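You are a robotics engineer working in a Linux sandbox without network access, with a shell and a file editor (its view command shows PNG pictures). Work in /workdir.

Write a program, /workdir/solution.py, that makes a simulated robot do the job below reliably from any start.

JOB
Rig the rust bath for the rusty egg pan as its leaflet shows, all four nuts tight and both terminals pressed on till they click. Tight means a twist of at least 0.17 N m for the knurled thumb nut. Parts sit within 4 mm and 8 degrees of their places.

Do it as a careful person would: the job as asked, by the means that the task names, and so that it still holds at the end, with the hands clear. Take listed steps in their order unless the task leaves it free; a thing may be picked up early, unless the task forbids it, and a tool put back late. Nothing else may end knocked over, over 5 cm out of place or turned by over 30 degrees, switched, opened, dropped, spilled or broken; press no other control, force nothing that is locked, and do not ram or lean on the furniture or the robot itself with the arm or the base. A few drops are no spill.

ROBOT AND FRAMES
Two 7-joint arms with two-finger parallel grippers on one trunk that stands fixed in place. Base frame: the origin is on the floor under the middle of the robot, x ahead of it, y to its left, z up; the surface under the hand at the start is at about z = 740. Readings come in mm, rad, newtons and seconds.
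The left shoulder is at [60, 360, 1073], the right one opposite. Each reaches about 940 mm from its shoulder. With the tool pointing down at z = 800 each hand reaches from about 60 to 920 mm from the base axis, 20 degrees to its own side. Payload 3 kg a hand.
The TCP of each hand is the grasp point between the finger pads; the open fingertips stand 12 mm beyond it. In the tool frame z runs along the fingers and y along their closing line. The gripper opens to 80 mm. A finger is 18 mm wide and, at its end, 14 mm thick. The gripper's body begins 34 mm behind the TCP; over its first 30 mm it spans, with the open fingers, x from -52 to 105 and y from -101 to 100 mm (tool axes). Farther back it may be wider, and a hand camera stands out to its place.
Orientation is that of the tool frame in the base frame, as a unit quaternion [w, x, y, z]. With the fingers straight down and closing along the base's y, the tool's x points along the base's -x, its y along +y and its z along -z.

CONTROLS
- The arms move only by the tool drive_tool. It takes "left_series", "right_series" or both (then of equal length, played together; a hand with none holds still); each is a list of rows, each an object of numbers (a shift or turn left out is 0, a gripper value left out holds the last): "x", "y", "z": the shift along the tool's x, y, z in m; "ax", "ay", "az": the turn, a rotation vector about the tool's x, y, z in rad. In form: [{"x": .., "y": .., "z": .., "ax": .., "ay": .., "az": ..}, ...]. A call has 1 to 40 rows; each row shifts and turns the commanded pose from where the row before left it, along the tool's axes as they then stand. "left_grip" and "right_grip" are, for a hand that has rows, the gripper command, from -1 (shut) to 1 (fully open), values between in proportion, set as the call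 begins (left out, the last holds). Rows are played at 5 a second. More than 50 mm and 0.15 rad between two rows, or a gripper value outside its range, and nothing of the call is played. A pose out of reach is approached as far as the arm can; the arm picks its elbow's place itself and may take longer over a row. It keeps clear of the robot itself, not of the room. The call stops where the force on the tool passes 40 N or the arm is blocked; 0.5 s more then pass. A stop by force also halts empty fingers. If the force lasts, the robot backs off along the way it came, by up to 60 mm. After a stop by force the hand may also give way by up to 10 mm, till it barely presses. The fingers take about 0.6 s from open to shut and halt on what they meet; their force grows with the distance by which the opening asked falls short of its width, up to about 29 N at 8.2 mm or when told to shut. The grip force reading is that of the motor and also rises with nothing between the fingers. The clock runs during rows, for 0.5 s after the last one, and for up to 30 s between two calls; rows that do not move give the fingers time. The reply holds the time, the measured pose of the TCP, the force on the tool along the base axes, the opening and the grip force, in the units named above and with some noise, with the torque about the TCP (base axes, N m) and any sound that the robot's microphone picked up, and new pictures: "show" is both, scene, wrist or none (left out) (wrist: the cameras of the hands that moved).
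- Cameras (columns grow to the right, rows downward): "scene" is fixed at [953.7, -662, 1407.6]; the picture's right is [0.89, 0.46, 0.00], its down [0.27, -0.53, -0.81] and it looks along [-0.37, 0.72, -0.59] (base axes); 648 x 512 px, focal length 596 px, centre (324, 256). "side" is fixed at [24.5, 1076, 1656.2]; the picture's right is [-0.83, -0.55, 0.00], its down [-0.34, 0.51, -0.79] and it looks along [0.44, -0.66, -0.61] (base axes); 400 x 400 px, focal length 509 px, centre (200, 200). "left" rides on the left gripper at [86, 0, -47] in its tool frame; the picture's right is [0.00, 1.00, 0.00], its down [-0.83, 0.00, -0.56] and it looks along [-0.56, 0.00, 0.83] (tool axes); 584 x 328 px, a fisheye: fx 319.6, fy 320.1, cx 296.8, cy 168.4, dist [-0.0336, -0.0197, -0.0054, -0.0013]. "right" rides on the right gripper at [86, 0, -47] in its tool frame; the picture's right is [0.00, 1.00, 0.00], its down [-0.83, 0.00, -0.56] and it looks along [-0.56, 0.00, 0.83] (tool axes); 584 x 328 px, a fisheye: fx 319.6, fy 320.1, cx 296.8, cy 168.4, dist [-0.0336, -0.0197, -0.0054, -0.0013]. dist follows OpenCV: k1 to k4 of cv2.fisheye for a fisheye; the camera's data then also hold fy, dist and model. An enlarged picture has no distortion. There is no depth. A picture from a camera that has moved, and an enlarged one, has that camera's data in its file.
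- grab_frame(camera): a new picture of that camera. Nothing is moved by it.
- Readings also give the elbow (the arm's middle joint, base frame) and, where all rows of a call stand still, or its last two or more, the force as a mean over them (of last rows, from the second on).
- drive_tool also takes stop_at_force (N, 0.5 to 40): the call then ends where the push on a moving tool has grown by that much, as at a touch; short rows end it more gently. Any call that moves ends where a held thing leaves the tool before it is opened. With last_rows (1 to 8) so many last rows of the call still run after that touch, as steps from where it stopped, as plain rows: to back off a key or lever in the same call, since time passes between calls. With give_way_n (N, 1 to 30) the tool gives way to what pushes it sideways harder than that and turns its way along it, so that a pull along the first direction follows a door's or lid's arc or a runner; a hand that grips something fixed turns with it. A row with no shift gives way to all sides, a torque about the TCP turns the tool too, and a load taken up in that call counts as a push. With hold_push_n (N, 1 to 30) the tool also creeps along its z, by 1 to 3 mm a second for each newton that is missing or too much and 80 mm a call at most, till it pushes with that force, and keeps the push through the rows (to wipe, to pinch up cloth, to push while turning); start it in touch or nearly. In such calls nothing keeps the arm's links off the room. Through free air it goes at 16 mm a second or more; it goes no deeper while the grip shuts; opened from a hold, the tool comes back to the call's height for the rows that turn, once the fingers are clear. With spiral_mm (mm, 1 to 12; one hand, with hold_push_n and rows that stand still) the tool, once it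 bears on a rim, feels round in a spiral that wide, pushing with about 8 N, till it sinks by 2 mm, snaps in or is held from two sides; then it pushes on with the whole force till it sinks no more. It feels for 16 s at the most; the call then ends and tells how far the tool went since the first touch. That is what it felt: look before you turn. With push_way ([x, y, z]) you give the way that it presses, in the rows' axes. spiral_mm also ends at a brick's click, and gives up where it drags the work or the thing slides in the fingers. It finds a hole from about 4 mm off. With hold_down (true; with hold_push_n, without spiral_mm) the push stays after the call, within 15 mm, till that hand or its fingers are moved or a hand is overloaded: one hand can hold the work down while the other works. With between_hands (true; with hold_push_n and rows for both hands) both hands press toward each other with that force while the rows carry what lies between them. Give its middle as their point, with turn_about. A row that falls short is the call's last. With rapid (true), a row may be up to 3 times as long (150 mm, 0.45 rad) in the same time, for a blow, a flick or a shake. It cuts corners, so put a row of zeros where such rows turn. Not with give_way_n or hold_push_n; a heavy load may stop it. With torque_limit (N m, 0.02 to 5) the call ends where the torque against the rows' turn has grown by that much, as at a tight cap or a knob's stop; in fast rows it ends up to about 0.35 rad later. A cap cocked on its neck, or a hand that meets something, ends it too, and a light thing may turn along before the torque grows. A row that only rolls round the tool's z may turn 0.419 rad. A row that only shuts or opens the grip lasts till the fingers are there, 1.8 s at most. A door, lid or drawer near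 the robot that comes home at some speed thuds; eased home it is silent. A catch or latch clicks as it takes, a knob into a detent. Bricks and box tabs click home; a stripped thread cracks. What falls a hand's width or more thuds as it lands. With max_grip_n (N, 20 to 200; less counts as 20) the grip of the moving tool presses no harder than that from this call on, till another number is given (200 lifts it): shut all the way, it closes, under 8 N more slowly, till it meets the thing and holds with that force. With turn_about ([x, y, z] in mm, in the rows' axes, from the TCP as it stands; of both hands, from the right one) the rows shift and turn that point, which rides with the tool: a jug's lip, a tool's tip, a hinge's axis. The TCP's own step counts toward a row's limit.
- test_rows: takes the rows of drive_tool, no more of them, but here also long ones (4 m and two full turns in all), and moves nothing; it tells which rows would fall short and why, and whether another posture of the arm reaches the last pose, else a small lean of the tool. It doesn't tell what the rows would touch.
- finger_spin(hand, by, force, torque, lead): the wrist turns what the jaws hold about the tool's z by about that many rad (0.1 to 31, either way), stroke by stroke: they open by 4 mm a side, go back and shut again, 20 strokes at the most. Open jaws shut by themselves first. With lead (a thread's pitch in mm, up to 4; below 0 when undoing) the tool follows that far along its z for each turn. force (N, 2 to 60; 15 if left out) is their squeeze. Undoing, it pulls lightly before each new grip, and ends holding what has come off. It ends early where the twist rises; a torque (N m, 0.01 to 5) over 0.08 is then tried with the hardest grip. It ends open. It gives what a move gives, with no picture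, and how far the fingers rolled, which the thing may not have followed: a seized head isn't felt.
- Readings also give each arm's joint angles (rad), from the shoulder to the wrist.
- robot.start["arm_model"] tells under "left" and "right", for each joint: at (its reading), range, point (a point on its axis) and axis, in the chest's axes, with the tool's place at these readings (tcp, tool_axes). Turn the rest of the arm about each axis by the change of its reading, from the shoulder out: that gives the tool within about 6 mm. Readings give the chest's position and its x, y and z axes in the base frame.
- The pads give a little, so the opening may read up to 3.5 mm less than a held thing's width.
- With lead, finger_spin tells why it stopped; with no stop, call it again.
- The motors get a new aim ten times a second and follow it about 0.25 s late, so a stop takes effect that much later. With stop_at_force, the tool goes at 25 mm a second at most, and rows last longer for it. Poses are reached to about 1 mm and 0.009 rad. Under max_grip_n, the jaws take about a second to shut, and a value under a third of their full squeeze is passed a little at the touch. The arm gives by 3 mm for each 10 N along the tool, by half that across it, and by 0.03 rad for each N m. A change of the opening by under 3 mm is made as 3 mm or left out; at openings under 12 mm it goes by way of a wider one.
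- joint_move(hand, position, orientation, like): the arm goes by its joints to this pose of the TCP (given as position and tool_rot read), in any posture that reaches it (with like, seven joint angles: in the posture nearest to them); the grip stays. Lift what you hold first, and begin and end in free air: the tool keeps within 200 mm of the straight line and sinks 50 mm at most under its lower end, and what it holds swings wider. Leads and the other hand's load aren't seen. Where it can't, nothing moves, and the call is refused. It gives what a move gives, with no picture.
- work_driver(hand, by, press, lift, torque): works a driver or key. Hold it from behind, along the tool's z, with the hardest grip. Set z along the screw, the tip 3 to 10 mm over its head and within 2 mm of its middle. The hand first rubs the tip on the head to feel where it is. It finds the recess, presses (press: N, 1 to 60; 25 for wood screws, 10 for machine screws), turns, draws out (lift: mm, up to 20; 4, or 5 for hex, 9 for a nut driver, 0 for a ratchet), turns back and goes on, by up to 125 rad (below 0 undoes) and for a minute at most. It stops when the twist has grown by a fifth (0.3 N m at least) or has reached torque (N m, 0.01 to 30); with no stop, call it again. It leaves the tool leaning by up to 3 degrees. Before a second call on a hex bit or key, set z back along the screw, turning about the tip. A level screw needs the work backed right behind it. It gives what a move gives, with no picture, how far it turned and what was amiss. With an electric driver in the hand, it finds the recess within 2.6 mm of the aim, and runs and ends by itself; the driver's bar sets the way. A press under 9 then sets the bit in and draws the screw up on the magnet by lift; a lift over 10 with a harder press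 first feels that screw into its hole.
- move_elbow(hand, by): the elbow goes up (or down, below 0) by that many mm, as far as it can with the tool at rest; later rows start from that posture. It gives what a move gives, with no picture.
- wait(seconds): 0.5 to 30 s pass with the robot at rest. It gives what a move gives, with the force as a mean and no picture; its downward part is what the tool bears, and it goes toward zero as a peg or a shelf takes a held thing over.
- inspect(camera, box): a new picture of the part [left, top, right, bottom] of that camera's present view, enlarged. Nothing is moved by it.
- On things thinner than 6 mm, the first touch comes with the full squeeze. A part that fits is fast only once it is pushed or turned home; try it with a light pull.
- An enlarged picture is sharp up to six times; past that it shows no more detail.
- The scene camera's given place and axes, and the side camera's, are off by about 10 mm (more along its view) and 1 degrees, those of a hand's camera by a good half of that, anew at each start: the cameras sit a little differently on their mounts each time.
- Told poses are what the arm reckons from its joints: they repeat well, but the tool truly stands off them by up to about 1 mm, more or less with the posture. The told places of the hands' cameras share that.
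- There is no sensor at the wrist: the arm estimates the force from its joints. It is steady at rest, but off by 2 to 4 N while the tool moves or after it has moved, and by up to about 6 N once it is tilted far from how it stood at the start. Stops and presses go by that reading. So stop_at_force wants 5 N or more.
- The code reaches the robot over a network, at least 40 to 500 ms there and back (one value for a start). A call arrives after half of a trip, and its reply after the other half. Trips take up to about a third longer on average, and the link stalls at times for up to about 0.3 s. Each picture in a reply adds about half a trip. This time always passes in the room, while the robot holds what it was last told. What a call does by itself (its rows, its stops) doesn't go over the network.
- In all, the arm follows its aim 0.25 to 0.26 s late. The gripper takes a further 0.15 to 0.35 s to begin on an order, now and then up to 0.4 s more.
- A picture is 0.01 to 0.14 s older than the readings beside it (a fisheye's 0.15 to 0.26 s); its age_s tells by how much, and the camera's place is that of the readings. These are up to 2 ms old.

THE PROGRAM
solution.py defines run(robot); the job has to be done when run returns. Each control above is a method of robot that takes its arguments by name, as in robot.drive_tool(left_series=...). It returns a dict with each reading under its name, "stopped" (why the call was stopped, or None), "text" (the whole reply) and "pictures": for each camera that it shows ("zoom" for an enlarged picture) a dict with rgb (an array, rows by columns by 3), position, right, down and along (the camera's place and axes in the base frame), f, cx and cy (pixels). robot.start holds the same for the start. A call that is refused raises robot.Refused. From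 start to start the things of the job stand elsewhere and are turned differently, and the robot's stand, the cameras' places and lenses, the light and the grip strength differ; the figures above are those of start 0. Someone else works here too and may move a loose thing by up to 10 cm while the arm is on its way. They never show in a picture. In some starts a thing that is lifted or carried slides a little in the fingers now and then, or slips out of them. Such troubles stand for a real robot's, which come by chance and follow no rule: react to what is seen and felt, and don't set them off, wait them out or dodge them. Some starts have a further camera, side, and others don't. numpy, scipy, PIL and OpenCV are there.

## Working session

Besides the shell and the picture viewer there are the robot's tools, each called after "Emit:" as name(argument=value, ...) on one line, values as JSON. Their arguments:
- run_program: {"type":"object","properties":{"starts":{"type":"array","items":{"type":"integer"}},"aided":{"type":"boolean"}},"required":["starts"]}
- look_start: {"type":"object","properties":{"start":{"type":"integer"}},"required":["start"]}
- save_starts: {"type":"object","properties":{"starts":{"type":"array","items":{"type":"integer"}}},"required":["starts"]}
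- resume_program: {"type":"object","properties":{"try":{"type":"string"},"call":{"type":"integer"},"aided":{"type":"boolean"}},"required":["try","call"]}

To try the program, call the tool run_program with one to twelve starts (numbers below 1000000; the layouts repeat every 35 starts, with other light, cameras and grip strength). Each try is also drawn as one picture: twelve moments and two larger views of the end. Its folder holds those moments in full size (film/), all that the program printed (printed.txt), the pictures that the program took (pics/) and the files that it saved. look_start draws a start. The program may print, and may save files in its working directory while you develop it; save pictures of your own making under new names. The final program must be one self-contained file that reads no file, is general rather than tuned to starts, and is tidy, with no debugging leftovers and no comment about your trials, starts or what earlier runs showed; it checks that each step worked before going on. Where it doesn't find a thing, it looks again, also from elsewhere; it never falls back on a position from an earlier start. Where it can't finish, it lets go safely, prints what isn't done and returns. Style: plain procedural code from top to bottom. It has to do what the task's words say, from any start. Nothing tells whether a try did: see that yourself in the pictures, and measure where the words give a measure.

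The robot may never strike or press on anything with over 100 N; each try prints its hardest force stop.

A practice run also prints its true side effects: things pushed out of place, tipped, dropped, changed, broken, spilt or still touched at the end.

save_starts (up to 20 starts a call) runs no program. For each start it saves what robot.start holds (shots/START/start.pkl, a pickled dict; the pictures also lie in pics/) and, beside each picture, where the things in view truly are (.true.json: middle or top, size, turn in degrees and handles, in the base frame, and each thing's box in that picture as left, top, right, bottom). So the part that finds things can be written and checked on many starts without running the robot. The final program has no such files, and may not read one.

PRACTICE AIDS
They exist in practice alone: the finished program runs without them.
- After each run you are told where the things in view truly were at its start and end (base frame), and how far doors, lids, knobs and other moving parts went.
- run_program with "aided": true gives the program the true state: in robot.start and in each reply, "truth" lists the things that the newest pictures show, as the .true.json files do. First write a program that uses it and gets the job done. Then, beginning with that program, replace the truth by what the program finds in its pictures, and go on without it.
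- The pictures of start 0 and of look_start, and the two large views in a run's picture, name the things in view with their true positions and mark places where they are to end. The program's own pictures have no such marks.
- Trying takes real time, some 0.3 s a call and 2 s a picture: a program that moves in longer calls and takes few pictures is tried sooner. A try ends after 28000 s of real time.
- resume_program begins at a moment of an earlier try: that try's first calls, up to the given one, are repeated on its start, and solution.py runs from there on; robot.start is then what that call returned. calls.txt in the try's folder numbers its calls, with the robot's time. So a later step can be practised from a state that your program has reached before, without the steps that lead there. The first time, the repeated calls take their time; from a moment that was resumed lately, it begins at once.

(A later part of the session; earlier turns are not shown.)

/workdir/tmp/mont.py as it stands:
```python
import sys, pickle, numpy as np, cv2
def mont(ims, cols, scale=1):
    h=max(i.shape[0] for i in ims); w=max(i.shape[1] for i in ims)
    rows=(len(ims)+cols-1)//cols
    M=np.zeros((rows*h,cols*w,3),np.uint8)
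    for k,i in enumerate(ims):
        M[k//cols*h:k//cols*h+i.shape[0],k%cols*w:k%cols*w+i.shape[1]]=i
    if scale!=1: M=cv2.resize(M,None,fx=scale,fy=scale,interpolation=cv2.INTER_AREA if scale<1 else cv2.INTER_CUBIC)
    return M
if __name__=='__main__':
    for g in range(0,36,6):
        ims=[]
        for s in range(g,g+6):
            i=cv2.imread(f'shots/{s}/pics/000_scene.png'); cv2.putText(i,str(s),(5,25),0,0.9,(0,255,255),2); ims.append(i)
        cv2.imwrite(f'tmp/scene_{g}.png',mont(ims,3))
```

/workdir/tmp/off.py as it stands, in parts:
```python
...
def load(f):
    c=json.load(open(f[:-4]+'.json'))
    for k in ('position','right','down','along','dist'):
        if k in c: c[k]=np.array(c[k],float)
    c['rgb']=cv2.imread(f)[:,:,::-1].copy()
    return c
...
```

```bash
cd /workdir; cat tmp/tankfit.py tmp/tankfit2.py tmp/fing.py tmp/fing2.py tmp/fing3.py tmp/meas.py tmp/off.py tmp/zm.py; cat solution.py
```

```text
import sys; sys.path.insert(0,'/workdir/tmp')
from off import *
exec(open('/workdir/src/00_head.py').read()); exec(open('/workdir/src/20_vision.py').read())
def draw(view,edges,img=None,sc=1,col=(0,255,0)):
    img=cv2.resize(view['rgb'][:,:,::-1].copy(),None,fx=sc,fy=sc,interpolation=cv2.INTER_CUBIC) if img is None else img
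    if edges.shape[1]>6: edges=edges[edges[:,6]>0]
    for u,v in project(view,edges[:,:3]):
        if abs(u)<5000 and abs(v)<5000: cv2.circle(img,(int(round(((u+.5)*sc-.5)*8)),int(round(((v+.5)*sc-.5)*8))),6,col,-1,cv2.LINE_AA,3)
    return img
def ortho(view,c,half,z,res=0.25):
    n=int(2*half[0]/res);m=int(2*half[1]/res)
    X,Y=np.meshgrid(c[0]+half[0]-(np.arange(n)+.5)*res,c[1]+half[1]-(np.arange(m)+.5)*res,indexing='ij')
    uv=project(view,np.stack([X,Y,X*0+z],-1)).astype(np.float32)
    return cv2.remap(view['rgb'][:,:,::-1].copy(),uv[...,0],uv[...,1],cv2.INTER_CUBIC)
def grid(img,half,res,step=5,lab=10,off=(0,0)):
    for x in np.arange(-200,200,step):
        r=int(round((half[0]-(x-off[0]))/res))
        if 0<=r<img.shape[0]:
            img[r,::4]=(0,255,255) if x%lab==0 else (255,255,255)
            if x%lab==0: cv2.putText(img,str(int(x)),(0,r-2),0,0.4,(0,255,0),1)
        r=int(round((half[1]-(x-off[1]))/res))
        if 0<=r<img.shape[1]:
            img[::4,r]=(0,255,255) if x%lab==0 else (255,255,255)
            if x%lab==0: cv2.putText(img,str(int(x)),(r+2,12),0,0.4,(0,255,0),1)
    return img
def blueness(view):
    s=view['smooth']; return ((s[...,2]-s[...,0])/(s.sum(2))).astype(np.float32)*3
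def outline(a,b,H,cam):
    out=[]
    for (p,q,n) in (((a,-b),(a,b),(1,0)),((-a,b),(-a,-b),(-1,0)),((a,b),(22,b),(0,1)),((-22,b),(-a,b),(0,1)),((-a,-b),(-22,-b),(0,-1)),((22,-b),(a,-b),(0,-1))):
        N=max(4,int(np.hypot(*np.subtract(np.round(q,-1),np.round(p,-1)))/50)*10) if 0 else (40 if n[0] else 12)
        t=np.linspace(.03,.97,N)[:,None]; P=np.array([*p,H])*(1-t)+np.array([*q,H])*t
        d=np.subtract([*q,H],[*p,H]); d=d/np.linalg.norm(d)
        out.append(np.hstack([P,np.tile(d,(N,1)),np.full((N,1),float((cam[:2]-p)@n<0))]))
    return np.vstack(out)
if __name__=='__main__':
    V=[make_view(c,'left') for c in zooms('009_start2')[8:]]+[make_view(pic('005_start2',i),'left') for i in (5,17,28,33,38)]
    for v in V: v['cue']=blueness(v)
    def scene(x):
        p=np.array([x[0],x[1],0]);R=about_z(x[2])
        return [(mounted(v,x[3:9]),placed(outline(x[9],x[10],x[11],(v['p']-p)@R),p,R)) for v in V]
    x,q=fit_edges(scene,[510,102,0,0,0,0,0,0,0,79,119,860],[10,10,.05,5,5,5,.01,.01,.01,3,3,5],[12,8,5,3,2,1,1])
    print(x.round(4),q)
    np.save('/workdir/tmp/m2left.npy',x)
    MOUNT['left']=x[3:9]
    ims=[]
    v=make_view(pic('005_start2',6),'left')
    a=grid(ortho(v,x[:2]+[-50,-90],(45,45),x[11],0.1),(45,45),0.1,off=(-50,-90))
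    v=make_view(pic('005_start2',11),'left')
    b=grid(ortho(v,x[:2]+[10,-100],(45,45),x[11],0.1),(45,45),0.1,off=(10,-100))
    cv2.imwrite('/workdir/tmp/a.png',np.hstack([a,b]))
import sys; sys.path.insert(0,'/workdir/tmp')
from tankfit import *
np.set_printoptions(suppress=True,linewidth=200)
def seg(a,b,N):
    a=np.array(a,float);b=np.array(b,float);t=np.linspace(.05,.95,N)[:,None];d=(b-a)/np.linalg.norm(b-a)
    return np.hstack([a*(1-t)+b*t,np.tile(d,(N,1))])
def sq(x,y,z,hx,hy,N):
    c=[(x+i*hx,y+j*hy,z) for i,j in ((1,-1),(1,1),(-1,1),(-1,-1))]
    return np.vstack([seg(a,b,N) for a,b in zip(c,c[1:]+c[:1])])
def model(d,cam):
    a,b,H,ia,ib,sx,sy,so,sh,dz,tx,ty,tz=d
    E=[outline(a,b,H,cam)]
    vis=lambda e,v=1:np.hstack([e,np.full((len(e),1),float(v))])
    for i in (-1,1):
        E.append(vis(seg((i*ia,-75,H),(i*ia,75,H),30),i*cam[0]>ia-30))
        for j in (-1,1):
            E.append(vis(sq(i*sx,j*sy,H,so,so,5)))
            E.append(vis(sq(i*sx,j*sy,H-dz,sh,sh,4),cam[2]-H>1.2*np.hypot(cam[0]-i*sx,cam[1]-j*sy)))
        E.append(vis(seg((-tx,i*ty,tz),(tx,i*ty,tz),10),i*cam[1]<ty))
    return np.vstack(E)
if __name__=='__main__':
  D=[]
  for s in range(12):
    Z=zooms(f'009_start{s}')
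    T=json.load(open(glob.glob(f'/workdir/shots/{s}/pics/000_*.true.json')[0]))
    import itertools
    b=[t for f in glob.glob(f'/workdir/shots/{s}/pics/000_*.true.json') for t in json.load(open(f))['things'] if 'bridge' in t['name']][0]['centre']
    O=np.array([b[0]-127,b[1]-275])
    for hand,zz in (('right',Z[:4]),('left',Z[8:])):
        V=[make_view(c) for c in zz]
        for v in V: v['cue']=blueness(v)
        def scene(x):
            p=np.array([x[0],x[1],0]);R=about_z(x[2])
            return [(mounted(v,x[3:9]),placed(outline(79,116,x[9],(v['p']-p)@R),p,R)) for v in V]
        x,q0=fit_edges(scene,[*O,0,0,0,0,0,0,0,868],[10,10,.05,5,5,5,.01,.01,.01,3],[12,8,5,3,2])
        for v in V: del v['cue']
        def scene(x):
            p=np.array([x[0],x[1],0]);R=about_z(x[2])
            return [(mounted(v,x[3:9]),placed(model(x[9:],(v['p']-p)@R),p,R)) for v in V]
        x,q=fit_edges(scene,[*x[:9],79,116,x[9],75,111,58,90,11.5,7.5,2.5,20,123,x[9]],[10,10,.05,5,5,5,.01,.01,.01]+[1,1,3,1,1,.01,.01,1,1,2,.01,1,2],[2,1.5,1.2,1,1])
        print(s,hand[0],(x[:2]-O).round(1),(x[2]*1000).round(1),x[3:6].round(1),(x[6:9]*1000).round(1),x[9:].round(1),round(q0,2),round(q,2)); D.append(np.r_[x[:2]-O,x[2:]])
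  print(np.mean(D,0).round(2));print(np.std(D,0).round(2))
import sys; sys.path.insert(0,'/workdir/tmp')
from tankfit2 import *
CP=np.array([86,0,-47.3]); a=0.5630; CR=np.array([[0,-np.sqrt(1-a*a),-a],[1,0,0],[0,-a,np.sqrt(1-a*a)]])
DIM=[79.08,116.06,872,74.24,111,58,90,11.83,7.48,2.57,20,123.7,872]
def fingers(g,w=80):
    y1,z2,z3,x4,y5=g; out=[]
    for s in (1,-1):
        h=w/2
        E=[seg((8.7,h+y1,-6),(8.7,h+y1,8),10),seg((6,h+y1-1,z2),(6,h+1.5,z2),8),seg((-7,h+y1,z3),(7,h+y1,z3),8),seg((x4,h+3,-8),(x4,h+y1-1,-8),5),seg((-8.7,h+y5,7),(-8.7,h+y5,4),3)]
        E=np.vstack(E); E[:,[1,4]]*=s
        if s<0: E[:,3:]*=-1
        out.append(E)
    return np.vstack(out)
def dark(v): return np.log(v['smooth'].mean(2)).astype(np.float32)*0.3
def tool(v):
    R=v['told_R']@CR.T; return v['told_p']-R@CP,R
def calib(zz,O):
    V=[make_view(c) for c in zz]
    for v in V: v['cue']=blueness(v)
    def scene(x):
        p=np.array([x[0],x[1],0]);R=about_z(x[2])
        return [(mounted(v,x[3:9]),placed(outline(79,116,x[9],(v['p']-p)@R),p,R)) for v in V]
    x,q0=fit_edges(scene,[*O,0,0,0,0,0,0,0,872],[10,10,.05,5,5,5,.01,.01,.01,3],[12,8,5,3,2])
    for v in V: del v['cue']
    def scene(x):
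        p=np.array([x[0],x[1],x[9]-872]);R=about_z(x[2])
        return [(mounted(v,x[3:9]),placed(model(DIM,(v['p']-p)@R),p,R)) for v in V]
    x,q=fit_edges(scene,x,[10,10,.05,5,5,5,.01,.01,.01,3],[2,1.5,1.2,1,1])
    return V,x,scene
def origin(s):
    b=[t for f in glob.glob(f'/workdir/shots/{s}/pics/000_*.true.json') for t in json.load(open(f))['things'] if 'bridge' in t['name']][0]['centre']
    return np.array([b[0]-127,b[1]-275])
if __name__=='__main__':
    from mont import mont
    ims=[]
    for s in (3,11):
        V,x,_=calib(zooms(f'009_start{s}')[:4],origin(s))
        v=mounted(V[0],x[3:9])
        ims.append(draw(v,placed(fingers([8.5,9,-8.5,-8.7,0]),*tool(v)),sc=3)[::-1,::-1][:520])
    cv2.imwrite('/workdir/tmp/a.png',mont(ims,1))
import sys; sys.path.insert(0,'/workdir/tmp')
from fing import *
CP[:]=[85.7,0,-47.1]; a=0.5622; CR[:]=np.array([[0,-np.sqrt(1-a*a),-a],[1,0,0],[0,-a,np.sqrt(1-a*a)]])
def fingers(g,w=80):
    y1,z2,y3,z4=g; out=[]
    for s in (1,-1):
        h=w/2
        E=[seg((8.7,h+y1,-3),(8.7,h+y1,10),10),seg((7,h+y1-1,z2),(7,h+1.5,z2),8),seg((-7,h+y3,-5),(7,h+y3,-5),8),seg((-8.7,h+3,z4),(-8.7,h+y1-1,z4),5)]
        E=np.vstack(E); E[:,[1,4]]*=s
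        if s<0: E[:,3:]*=-1
        out.append(E)
    return np.vstack(out)
if __name__=='__main__':
  G=[];import pickle;C={}
  for s in range(12):
    Z=zooms(f'009_start{s}')
    for hand,zz in (('right',Z[:4]),('left',Z[8:])):
        V,x,sc=calib(zz,origin(s))
        for sign in (1,-1):
            F=[dict(v,cue=sign*dark(v)) for v in V]
            def scene(g): return [(mounted(v,x[3:9]),placed(fingers(g),*tool(v))) for v in F]
            g,q=fit_edges(scene,[8.7,12,8.7,-5],[1,1,1,1],[2.5,2,1,1])
            if q>0.3: print(s,hand,sign,g.round(2),round(q,2)); G.append(g)
  print(np.mean(G,0),np.median(G,0),np.std(G,0))
import sys; sys.path.insert(0,'/workdir/tmp')
from fing2 import *
def calib2(zz,O,g=(9.12,11.85,8.2,-4.87),rep=1):
    V,x,sc=calib(zz,O); x0=x.copy()
    F=[dict(v,cue=-dark(v)) for v in V]
    def scene(x): return sc(x)+[(mounted(v,x[3:9]),placed(fingers(g),*tool(v))) for v in F]*rep
    x,q=fit_edges(scene,x,[10,10,.05,5,5,5,.01,.01,.01,3],[2.5,2,1.5,1,1,1])
    return V,x,x0,q,sc
if __name__=='__main__':
  G=[]
  for s in range(12):
    Z=zooms(f'009_start{s}')
    for hand,zz in (('right',Z[:4]),('left',Z[8:])):
        O=origin(s); V,x,x0,q,sc=calib2(zz,O,rep=3)
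        per=[]
        for v in V:
            def one(y): 
                p=np.array([y[0],y[1],y[3]-872]);R=about_z(y[2])@turn([y[4],y[5],0])
                w=mounted(v,x[3:9]); return [(w,placed(placed(model(DIM,(w['p']-p)@R),[0,0,-872],np.eye(3)),p+[0,0,872],R))]
            y,qq=fit_edges(one,[*x[:3],x[9],0,0],[3,3,.02,3,.005,.005],[2,1.5,1,1])
            per.append(f"({y[0]-O[0]:4.1f} {y[1]-O[1]:4.1f} {y[3]-872:4.1f} {y[2]*1000:3.0f})")
        e=np.r_[x[:2]-O,x[9]-872,x[2]*1000]; G.append(e)
        print(s,hand[0],e.round(1),round(q,2),' '.join(per))
  print(np.mean(G,0).round(2),np.std(G,0).round(2))
import sys; sys.path.insert(0,'/workdir/tmp')
from fing3 import *
from mont import mont
import pickle
if not os.path.exists('/workdir/tmp/cal2.pkl'):
    Z=zooms('009_start2');C={}
    for hand,zz in (('right',Z[:4]),('left',Z[8:])): C[hand]=calib2(zz,origin(2),rep=3)[1]
    pickle.dump(C,open('/workdir/tmp/cal2.pkl','wb'))
C=pickle.load(open('/workdir/tmp/cal2.pkl','rb'))
for h in C: MOUNT[h]=C[h][3:9]
def plane(view,o,a,b,ra,rb,res,step=5,lab=10):
    """picture on plane o + s*a (to the right) + t*b (up); o in tank frame"""
    x=C[view['hand']]; o=np.array(o,float)+[x[0],x[1],x[9]-871.1]
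    s=np.arange(ra[0],ra[1],res)+res/2;t=np.arange(rb[1],rb[0],-res)-res/2
    P=o+s[None,:,None]*np.array(a)+t[:,None,None]*np.array(b)
    uv=project(view,P).astype(np.float32)
    img=cv2.remap(view['rgb'][:,:,::-1].copy(),uv[...,0],uv[...,1],cv2.INTER_CUBIC)
    for k in np.arange(-1000,1000,step):
        c=int(round((k-ra[0])/res)); r=int(round((rb[1]-k)/res)); col=(0,255,255) if k%lab==0 else (255,255,255)
        if 0<=c<img.shape[1]:
            img[::4,c]=col
            if k%lab==0: cv2.putText(img,str(int(k)),(c+2,12),0,0.4,(0,255,0),1)
        if 0<=r<img.shape[0]:
            img[r,::4]=col
            if k%lab==0: cv2.putText(img,str(int(k)),(0,r-2),0,0.4,(0,255,0),1)
    return img
L=lambda i:make_view(pic('005_start2',i),'left'); Rr=lambda i:make_view(pic('006_start2',i),'right')
if __name__=='__main__':
    ims=[plane(L(44),(127,275,778),(0,-1,0),(1,0,0),(-25,25),(-25,25),0.1),
     plane(L(45),(127,275,778),(0,-1,0),(1,0,0),(50,125),(-37.5,37.5),0.15),
     plane(L(54),(64,275,766),(0,-1,0),(0,0,1),(-15,15),(-5,25),0.06),
     plane(L(12),(0,0,800),(0,-1,0),(1,0,0),(-62.5,62.5),(-62.5,62.5),0.25,10,20),
     plane(Rr(11),(135,-225,0),(0,-1,0),(0,0,1),(-100,100),(740,940),0.4,10,20),
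     plane(Rr(12),(135,-225,0),(0,-1,0),(0,0,1),(-25,25),(885,935),0.1),
     plane(Rr(13),(28,-295,0),(0,-1,0),(0,0,1),(-15,15),(872,902),0.06),
     plane(Rr(5),(0,-260,752),(0,-1,0),(1,0,0),(-200,200),(-150,250),0.8,20,40)]
    cv2.imwrite('/workdir/tmp/a.png',mont(ims,4))
import numpy as np, cv2, json, glob, os
from scipy.spatial.transform import Rotation as Rot
def load(f):
    c=json.load(open(f[:-4]+'.json'))
    for k in ('position','right','down','along','dist'):
        if k in c: c[k]=np.array(c[k],float)
    c['rgb']=cv2.imread(f)[:,:,::-1].copy()
    return c
def zooms(run): return [load(f) for f in sorted(glob.glob(f'/workdir/runs/{run}/pics/*zoom.png'))]
def pic(run,i): return load(glob.glob(f'/workdir/runs/{run}/pics/{i:03d}_*.png')[0])
def ray(c,uv):
    uv=np.asarray(uv,float)
    d=np.stack([(uv[...,0]-c['cx'])/c['f'],(uv[...,1]-c['cy'])/c['f'],np.ones(uv.shape[:-1])],-1)
    d=d@np.stack([c['right'],c['down'],c['along']])
    return d/np.linalg.norm(d,axis=-1,keepdims=True)
def tri(obs):
    A=np.zeros((3,3));b=np.zeros(3)
    for c,uv in obs:
        d=ray(c,uv);M=np.eye(3)-np.outer(d,d);A+=M;b+=M@c['position']
    return np.linalg.solve(A,b)
def onz(c,uv,z):
    d=ray(c,uv); return c['position']+d*((z-c['position'][2])/d[...,2])[...,None]
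import sys; sys.path.insert(0,'/workdir/tmp')
from mont import mont
import cv2,glob,os
# usage: zm.py run pattern cols scale [rot] [ids]
run=sys.argv[1]
if run=='last': run=sorted(glob.glob('/workdir/runs/*'))[-1]
else: run=glob.glob('/workdir/runs/'+run+'*')[0]
fs=sorted(glob.glob(run+'/pics/'+sys.argv[2]+'.png'))
if len(sys.argv)>6:
    ids=[int(i) for i in sys.argv[6].split(',')]
    fs=[f for f in fs if int(os.path.basename(f).split('_')[0]) in ids]
ims=[]
for f in fs:
    i=cv2.imread(f)
    if len(sys.argv)>5 and sys.argv[5]=='1': i=i[::-1,::-1].copy()
    cv2.putText(i,os.path.basename(f)[:-4],(5,20),0,0.6,(0,255,0),2); ims.append(i)
cv2.imwrite('/workdir/tmp/a.png',mont(ims,int(sys.argv[3]),float(sys.argv[4])))
print(len(fs))
import numpy as np, cv2, math
from scipy.spatial.transform import Rotation as Rot
S = {}; CMD = {}
def note(r):
    S.update({k: v for k, v in r.items() if k != 'pictures'})
    return r
def pose(hand):
    q = S[hand + '_tool_rot']
    return np.array(S[hand + '_position'], float), Rot.from_quat([q[1], q[2], q[3], q[0]]).as_matrix()
def down(yaw=0.0, pitch=0.0):
    return Rot.from_euler('z', yaw, degrees=True).as_matrix() @ Rot.from_euler('y', -pitch, degrees=True).as_matrix() @ np.diag([-1.0, 1.0, -1.0])
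def rows_to(p0, R0, p1, R1, step=40.0, turn=0.14):
    rv = Rot.from_matrix(R0.T @ R1).as_rotvec()
    n = max(1, int(math.ceil(max(np.linalg.norm(p1 - p0) / step, np.linalg.norm(rv) / turn))))
    rows = []
    R = R0
    for i in range(n):
        d = R.T @ (p1 - p0) / n / 1000
        rows.append(dict(x=d[0], y=d[1], z=d[2], ax=rv[0] / n, ay=rv[1] / n, az=rv[2] / n))
        R = R @ Rot.from_rotvec(rv / n).as_matrix()
    return [{k: float(v) for k, v in r.items()} for r in rows]
def move(robot, hand, p=None, R=None, step=40.0, **kw):
    p0, R0 = CMD.get(hand) or pose(hand)
    p = p0 if p is None else np.array(p, float)
    R = R0 if R is None else R
    rows = rows_to(p0, R0, p, R, step)
    if 'grip' in kw: kw[hand + '_grip'] = kw.pop('grip')
    r = note(robot.drive_tool(**{hand + '_series': rows+[{'x':0.0}]}, **kw))
    p1, R1 = pose(hand)
    e=np.linalg.norm(p1-p); a=np.linalg.norm(Rot.from_matrix(R.T @ R1).as_rotvec())
    CMD[hand]=(p,R)
    if r['stopped'] or e>3 or a>0.03:
        CMD[hand]=(p1,R1)
        print('move', hand, np.round(p, 1), '->', p1, 'rot err', round(a, 3), r['stopped'], S[hand+'_joint angles'])
    return r
def look_pose(P, dist, yaw, pitch):
    R = down(yaw, pitch)
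    cam = np.asarray(P, float) - dist * (R @ np.array([-0.563, 0, 0.8265]))
    return cam - R @ np.array([86, 0, -47.0]), R
def shot(robot, hand, P, dist, yaw, pitch, box=(133,4,461,328)):
    p, R = look_pose(P, dist, yaw, pitch)
    r = move(robot, hand, p, R)
    return robot.inspect(camera=hand, box=list(box))['pictures']['zoom']
def run(robot):
    note(robot.start)
    b=[t for t in robot.start['truth'] if t['name']=='wooden bridge'][0]['centre']
    O=np.array([b[0]-137,b[1]-275,0.])
    T=O+[0,0,855]
    move(robot,'left',[450,450,1100],down(45))
    for yaw,pitch in ((0,-30),(-50,0),(40,-5),(130,-5)):
        shot(robot,'right',T,265,yaw,pitch)
    shot(robot,'right',O+[-20,-260,752],400,0,-30)
    robot.inspect(camera='right',box=[143,10,303,170]); robot.inspect(camera='right',box=[290,10,450,170])
    shot(robot,'right',O+[140,-260,752],400,0,-30)
    move(robot,'right',[450,-400,1100],down(45))
    for yaw,pitch in ((0,-30),(-50,0),(40,-5),(110,-5)):
        shot(robot,'left',T,265,yaw,pitch)
```

View /workdir/start0/pics/000_scene.png

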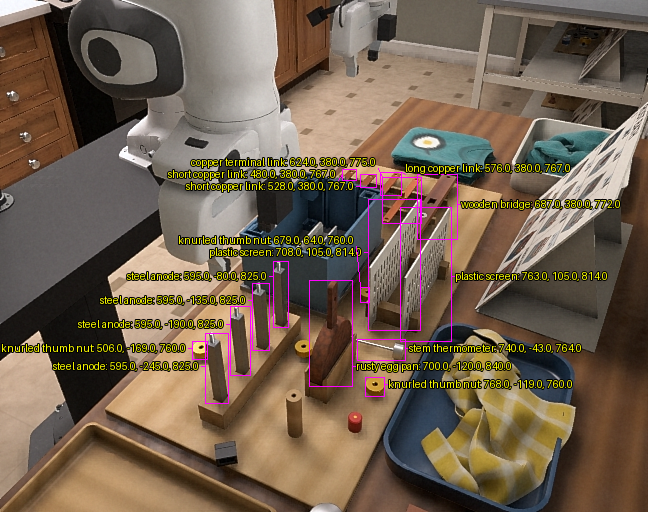

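```bash
cd /workdir; python3 tmp/zm.py 009_start2 '*zoom' 4 0.75 1; nproc; free -g; cat shots/2/pics/000_scene.true.json | head -80
```

```text
12
2
               total        used        free      shared  buff/cache   available
Mem:               3           0           3           0           0           3
Swap:              0           0           0
{"time_s": 0.0, "things": [{"name": "plastic screen", "centre": [658.0, 105.0, 814.0], "size": [220.0, 3.0, 124.0], "yaw": -90.0, "tilt": 1, "foot_top_z": [752.0, 876.0], "box": [359, 153, 419, 272]}, {"name": "plastic screen", "centre": [713.0, 105.0, 814.0], "size": [220.0, 3.0, 124.0], "yaw": -90.0, "tilt": 1, "foot_top_z": [752.0, 876.0], "box": [384, 147, 448, 265]}, {"name": "steel anode", "centre": [545.0, -80.0, 825.0], "size": [14.0, 14.0, 147.0], "yaw": -90.0, "tilt": 0, "foot_top_z": [752.0, 898.0], "box": [368, 256, 385, 313]}, {"name": "steel anode", "centre": [545.0, -135.0, 825.0], "size": [14.0, 14.0, 147.0], "yaw": -90.0, "tilt": 0, "foot_top_z": [752.0, 898.0], "box": [384, 281, 403, 338]}, {"name": "steel anode", "centre": [545.0, -190.0, 825.0], "size": [14.0, 14.0, 147.0], "yaw": -90.0, "tilt": 0, "foot_top_z": [752.0, 898.0], "box": [400, 308, 422, 365]}, {"name": "steel anode", "centre": [545.0, -245.0, 825.0], "size": [14.0, 14.0, 147.0], "yaw": -90.0, "tilt": 0, "foot_top_z": [752.0, 898.0], "box": [418, 338, 443, 395]}, {"name": "rusty egg pan", "centre": [650.0, -120.0, 840.0], "size": [98.0, 20.0, 171.0], "yaw": -90.0, "tilt": 0, "foot_top_z": [755.0, 926.0], "box": [423, 240, 466, 329]}, {"name": "wooden bridge", "centre": [637.0, 380.0, 772.0], "size": [250.0, 32.0, 12.0], "yaw": -90.0, "tilt": 0, "foot_top_z": [766.0, 778.0], "box": [294, 124, 349, 186]}, {"name": "short copper link", "centre":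 [430.0, 380.0, 767.0], "size": [134.0, 16.0, 3.0], "yaw": -90.0, "tilt": 0, "foot_top_z": [766.0, 769.0], "box": [219, 158, 243, 195]}, {"name": "short copper link", "centre": [478.0, 380.0, 767.0], "size": [134.0, 16.0, 3.0], "yaw": -90.0, "tilt": 0, "foot_top_z": [766.0, 769.0], "box": [240, 154, 258, 176]}, {"name": "long copper link", "centre": [526.0, 380.0, 767.0], "size": [198.0, 16.0, 3.0], "yaw": -90.0, "tilt": 0, "foot_top_z": [766.0, 769.0], "box": [256, 143, 279, 172]}, {"name": "copper terminal link", "centre": [574.0, 380.0, 775.0], "size": [198.0, 16.0, 18.0], "yaw": -90.0, "tilt": 0, "foot_top_z": [766.0, 784.0], "box": [276, 139, 299, 165]}, {"name": "stem thermometer", "centre": [696.0, -120.0, 764.0], "size": [24.0, 24.0, 81.0], "yaw": 23.0, "tilt": 90, "foot_top_z": [749.0, 778.0], "box": [466, 308, 488, 326]}, {"name": "knurled thumb nut", "centre": [651.0, -284.0, 760.0], "size": [24.0, 24.0, 16.0], "yaw": 114.0, "tilt": 0, "foot_top_z": [752.0, 768.0], "box": [488, 385, 508, 404]}, {"name": "knurled thumb nut", "centre": [511.0, -113.0, 760.0], "size": [24.0, 24.0, 16.0], "yaw": 2.0, "tilt": 0, "foot_top_z": [752.0, 768.0], "box": [355, 328, 371, 345]}, {"name": "knurled thumb nut", "centre": [601.0, -130.0, 760.0], "size": [24.0, 24.0, 16.0], "yaw": -31.0, "tilt": 0, "foot_top_z": [752.0, 768.0], "box": [418, 321, 426, 336]}]}
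```

View /workdir/tmp/a.png

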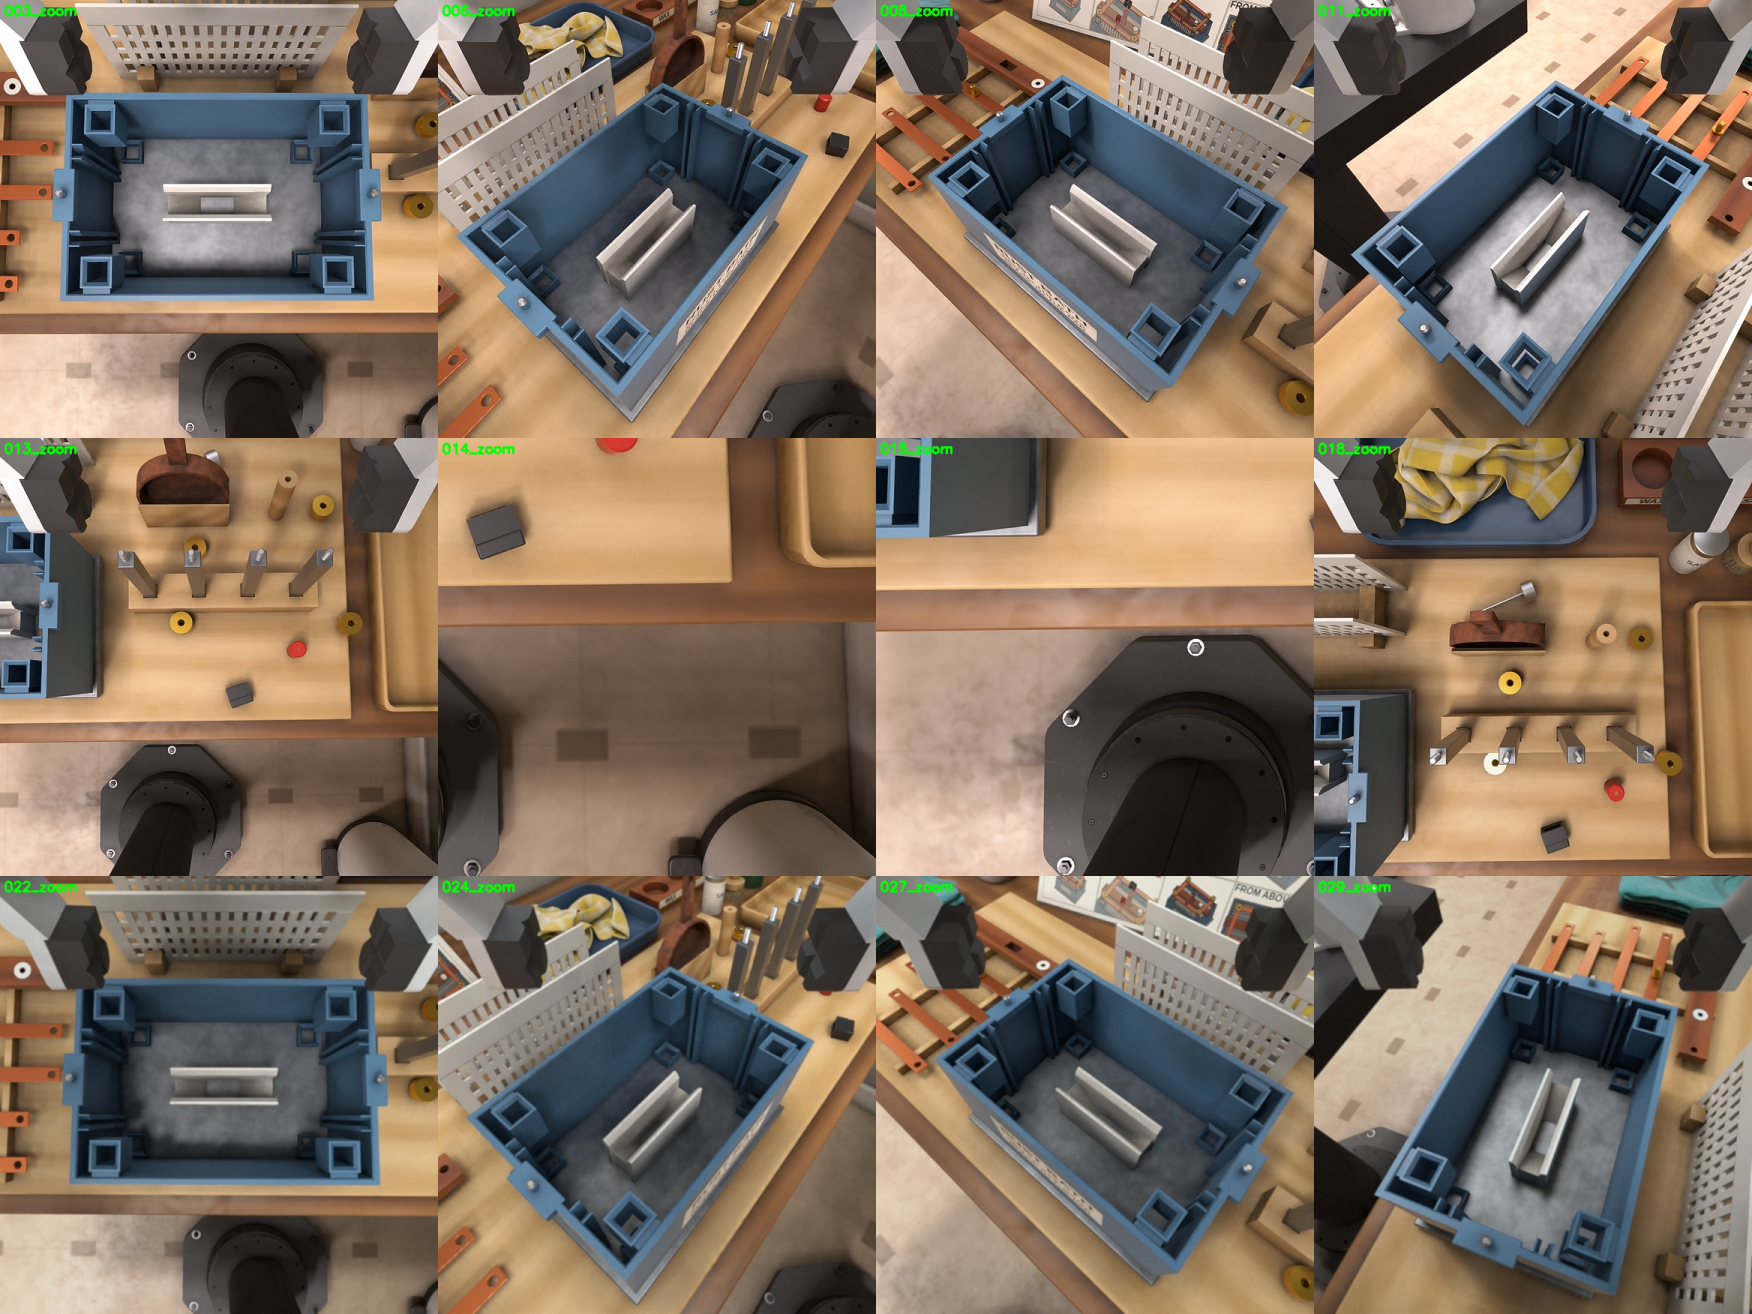

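```bash
cd /workdir; ls runs/009_start2 runs/009_start2/pics | head -50; head -c 1200 runs/009_start2/calls.txt; cat runs/009_start2/pics/003_zoom.json; python3 -c "
import pickle
s=pickle.load(open('shots/2/start.pkl','rb'))
for k,v in s.items():
    if k=='pictures': print({c:{a:(b if a!='rgb' else b.shape) for a,b in p.items()} for c,p in v.items()})
    else: print(k,str(v)[:1800])
"
```

```text
runs/009_start2:
calls.txt
film
film.png
pics
printed.txt
solution.py

runs/009_start2/pics:
000_left.json
000_left.png
000_right.json
000_right.png
000_scene.json
000_scene.png
000_side.json
000_side.png
003_zoom.json
003_zoom.png
006_zoom.json
006_zoom.png
008_zoom.json
008_zoom.png
011_zoom.json
011_zoom.png
013_zoom.json
013_zoom.png
014_zoom.json
014_zoom.png
015_zoom.json
015_zoom.png
018_zoom.json
018_zoom.png
022_zoom.json
022_zoom.png
024_zoom.json
024_zoom.png
027_zoom.json
027_zoom.png
029_zoom.json
029_zoom.png
1 2.1 s drive_tool
2 4.8 s drive_tool
3 4.9 s inspect
4 7.3 s drive_tool
5 7.4 s inspect
6 10.6 s drive_tool
7 10.7 s inspect
8 13.9 s drive_tool
9 13.9 s inspect
10 18.1 s drive_tool
11 18.2 s inspect
12 18.3 s inspect
13 18.4 s inspect
14 20.0 s drive_tool
15 20.1 s inspect
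16 22.7 s drive_tool
17 25.6 s drive_tool
18 25.7 s inspect
19 28.1 s drive_tool
20 28.2 s inspect
21 31.4 s drive_tool
22 31.4 s inspect
23 36.2 s drive_tool
24 36.2 s inspect
{"position": [481.2, 103.8, 1119.5], "right": [-0.001, 1.0, -0.0029], "down": [0.9974, 0.0012, 0.0718], "along": [0.0718, -0.0029, -0.9974], "f": 447.8, "cx": 291.3, "cy": 297.3, "age_s": 0.253}stopped None
text time_s: 0.0
left_position: [509.7, 223.9, 1089.5]
left_tool_rot: [0.0, 0.0, 1.0, 0.0]
left_ft_force: [0.0, 0.0, 0.0]
left_wrist_torque: [0.0, 0.0, 0.0]
left_gripper_width: 80.0
left_finger_force: 0.1
left_joint angles: [0.141, -0.25, 0.143, 2.293, 0.04, 1.094, 0.264]
left_elbow: [59.1, 348.0, 1399.1]
right_position: [583.6, -223.9, 1122.1]
right_tool_rot: [0.0, 0.0, 1.0, 0.0]
right_ft_force: [0.0, 0.0, 0.0]
right_wrist_torque: [0.0, 0.0, 0.0]
right_gripper_width: 80.0
right_finger_force: 0.1
right_joint angles: [0.168, -0.054, 0.084, 2.0, 0.003, 1.196, 0.251]
right_elbow: [123.0, -341.8, 1392.8]
chest position: [-0.0, 0.1, 1072.8]
chest axes: [[1.0, 0.0004, 0.0], [-0.0004, 1.0, 0.0], [0.0, 0.0, 1.0]]
time_s 0.0
left_position [509.7, 223.9, 1089.5]
left_tool_rot [0.0, 0.0, 1.0, 0.0]
left_ft_force [0.0, 0.0, 0.0]
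left_wrist_torque [0.0, 0.0, 0.0]
left_gripper_width 80.0
left_finger_force 0.1
left_joint angles [0.141, -0.25, 0.143, 2.293, 0.04, 1.094, 0.264]
left_elbow [59.1, 348.0, 1399.1]
right_position [583.6, -223.9, 1122.1]
right_tool_rot [0.0, 0.0, 1.0, 0.0]
right_ft_force [0.0, 0.0, 0.0]
right_wrist_torque [0.0, 0.0, 0.0]
right_gripper_width 80.0
right_finger_force 0.1
right_joint angles [0.168, -0.054, 0.084, 2.0, 0.003, 1.196, 0.251]
right_elbow [123.0, -341.8, 1392.8]
chest position [-0.0, 0.1, 1072.8]
chest axes [[1.0, 0.0004, 0.0], [-0.0004, 1.0, 0.0], [0.0, 0.0, 1.0]]
{'scene': {'position': array([ 219.8, -580.5, 1462.9]), 'right': array([ 0.9289, -0.3703,  0.    ]), 'down': array([-0.2546, -0.6388, -0.726 ]), 'along': array([ 0.2688,  0.6744, -0.6876]), 'f': 555.0, 'cx': 324.0, 'cy': 256.0, 'age_s': 0.038, 'rgb': (512, 648, 3)}, 'right': {'position': array([ 498.2, -223.9, 1169.5]), 'right': array([-3.e-04,  1.e+00, -3.e-04]), 'down': array([8.270e-01, 4.000e-04, 5.621e-01]), 'along': array([ 0.5621, -0.    , -0.827 ]), 'f': 319.6, 'cx': 296.8, 'cy': 168.4, 'fy': 320.1, 'dist': array([-0.0336, -0.0197, -0.0054, -0.0013]), 'model': 'fisheye', 'age_s': 0.223, 'rgb': (328, 584, 3)}, 'left': {'position': array([ 424.9,  223.5, 1136.7]), 'right': array([-6.e-04,  1.e+00,  8.e-04]), 'down': array([8.271e-01, 1.000e-04, 5.621e-01]), 'along': array([ 0.5621,  0.0009, -0.8271]), 'f': 319.6, 'cx': 296.8, 'cy': 168.4, 'fy': 320.1, 'dist': array([-0.0336, -0.0197, -0.0054, -0.0013]), 'model': 'fisheye', 'age_s': 0.229, 'rgb': (328, 584, 3)}, 'side': {'position': array([1026.7, -448.2, 1463.1]), 'right': array([0.7029, 0.7113, 0.    ]), 'down': array([ 0.4792, -0.4735, -0.7391]), 'along': array([-0.5257,  0.5195, -0.6736]), 'f': 332.2, 'cx': 200.0, 'cy': 200.0, 'age_s': 0.02, 'rgb':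 (400, 400, 3)}}
arm_model {'left': {'at': [0.14155, -0.24906, 0.14382, 2.29389, 0.03927, 1.0945, 0.2632], 'range': [[-2.86234, 2.86234], [-1.72788, 1.72788], [-2.86234, 2.86234], [0.10472, 3.03687], [-2.86234, 2.86234], [-0.57596, 3.12414], [-3.64774, 2.07694]], 'point': [[60.0, 360.0, 0.0], [60.0, 360.0, 0.0], [-17.1, 371.0, 306.3], [59.6, 348.1, 326.4], [424.8, 246.5, 223.6], [424.8, 246.5, 223.6], [509.8, 223.6, 116.6]], 'axis': [[0.0, 0.0, -1.0], [0.1411, 0.99, 0.0], [0.2439, -0.0348, -0.9692], [0.2772, 0.9602, 0.0353], [-0.8582, 0.2309, 0.4585], [0.26, 0.9656, 0.0004], [-0.0001, -0.0004, 1.0]], 'slides': [False, False, False, False, False, False, False], 'tcp': [509.8, 223.7, 16.6], 'tool_axes': [[-1.0, -0.0002, -0.0001], [-0.0002, 1.0, 0.0004], [0.0001, 0.0004, -1.0]]}, 'right': {'at': [0.16825, -0.05411, 0.08412, 1.99962, 0.00419, 1.19573, 0.25115], 'range': [[-2.86234, 2.86234], [-1.72788, 1.72788], [-2.86234, 2.86234], [0.10472, 3.03687], [-2.86234, 2.86234], [-0.57596, 3.12414], [-3.64774, 2.07694]], 'point': [[60.0, -360.0, 0.0], [60.0, -360.0, 0.0], [43.2, -362.9, 315.5], [122.9, -342.3, 320.0], [498.3, -245.9, 256.1], [498.3, -245.9, 256.1], [583.6, -224.1, 149.1]], 'axis': [[0.0, 0.0, 1.0], [-0.1675, 0.9859, 0.0], [-0.0533, -0.009, 0.9985], [-0.2495, 0.9684, -0.0045], [0.9015, 0.2306, -0.3662], [-0.248, 0.9688, -0.0006], [0.0003, -0.0006, -1.0]], 'slides': [False, False, False, False, False, False, False], 'tcp': [583.6, -224.1, 49.1], 'tool_axes': [[-1.0, 0.0004, -0.0003], [0.0004, 1.0, -0.0006], [0.0003, -0.0006, -1.0]]}}
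```

```bash
cd /workdir; python3 tmp/meas.py
```

```text
(no output)
```

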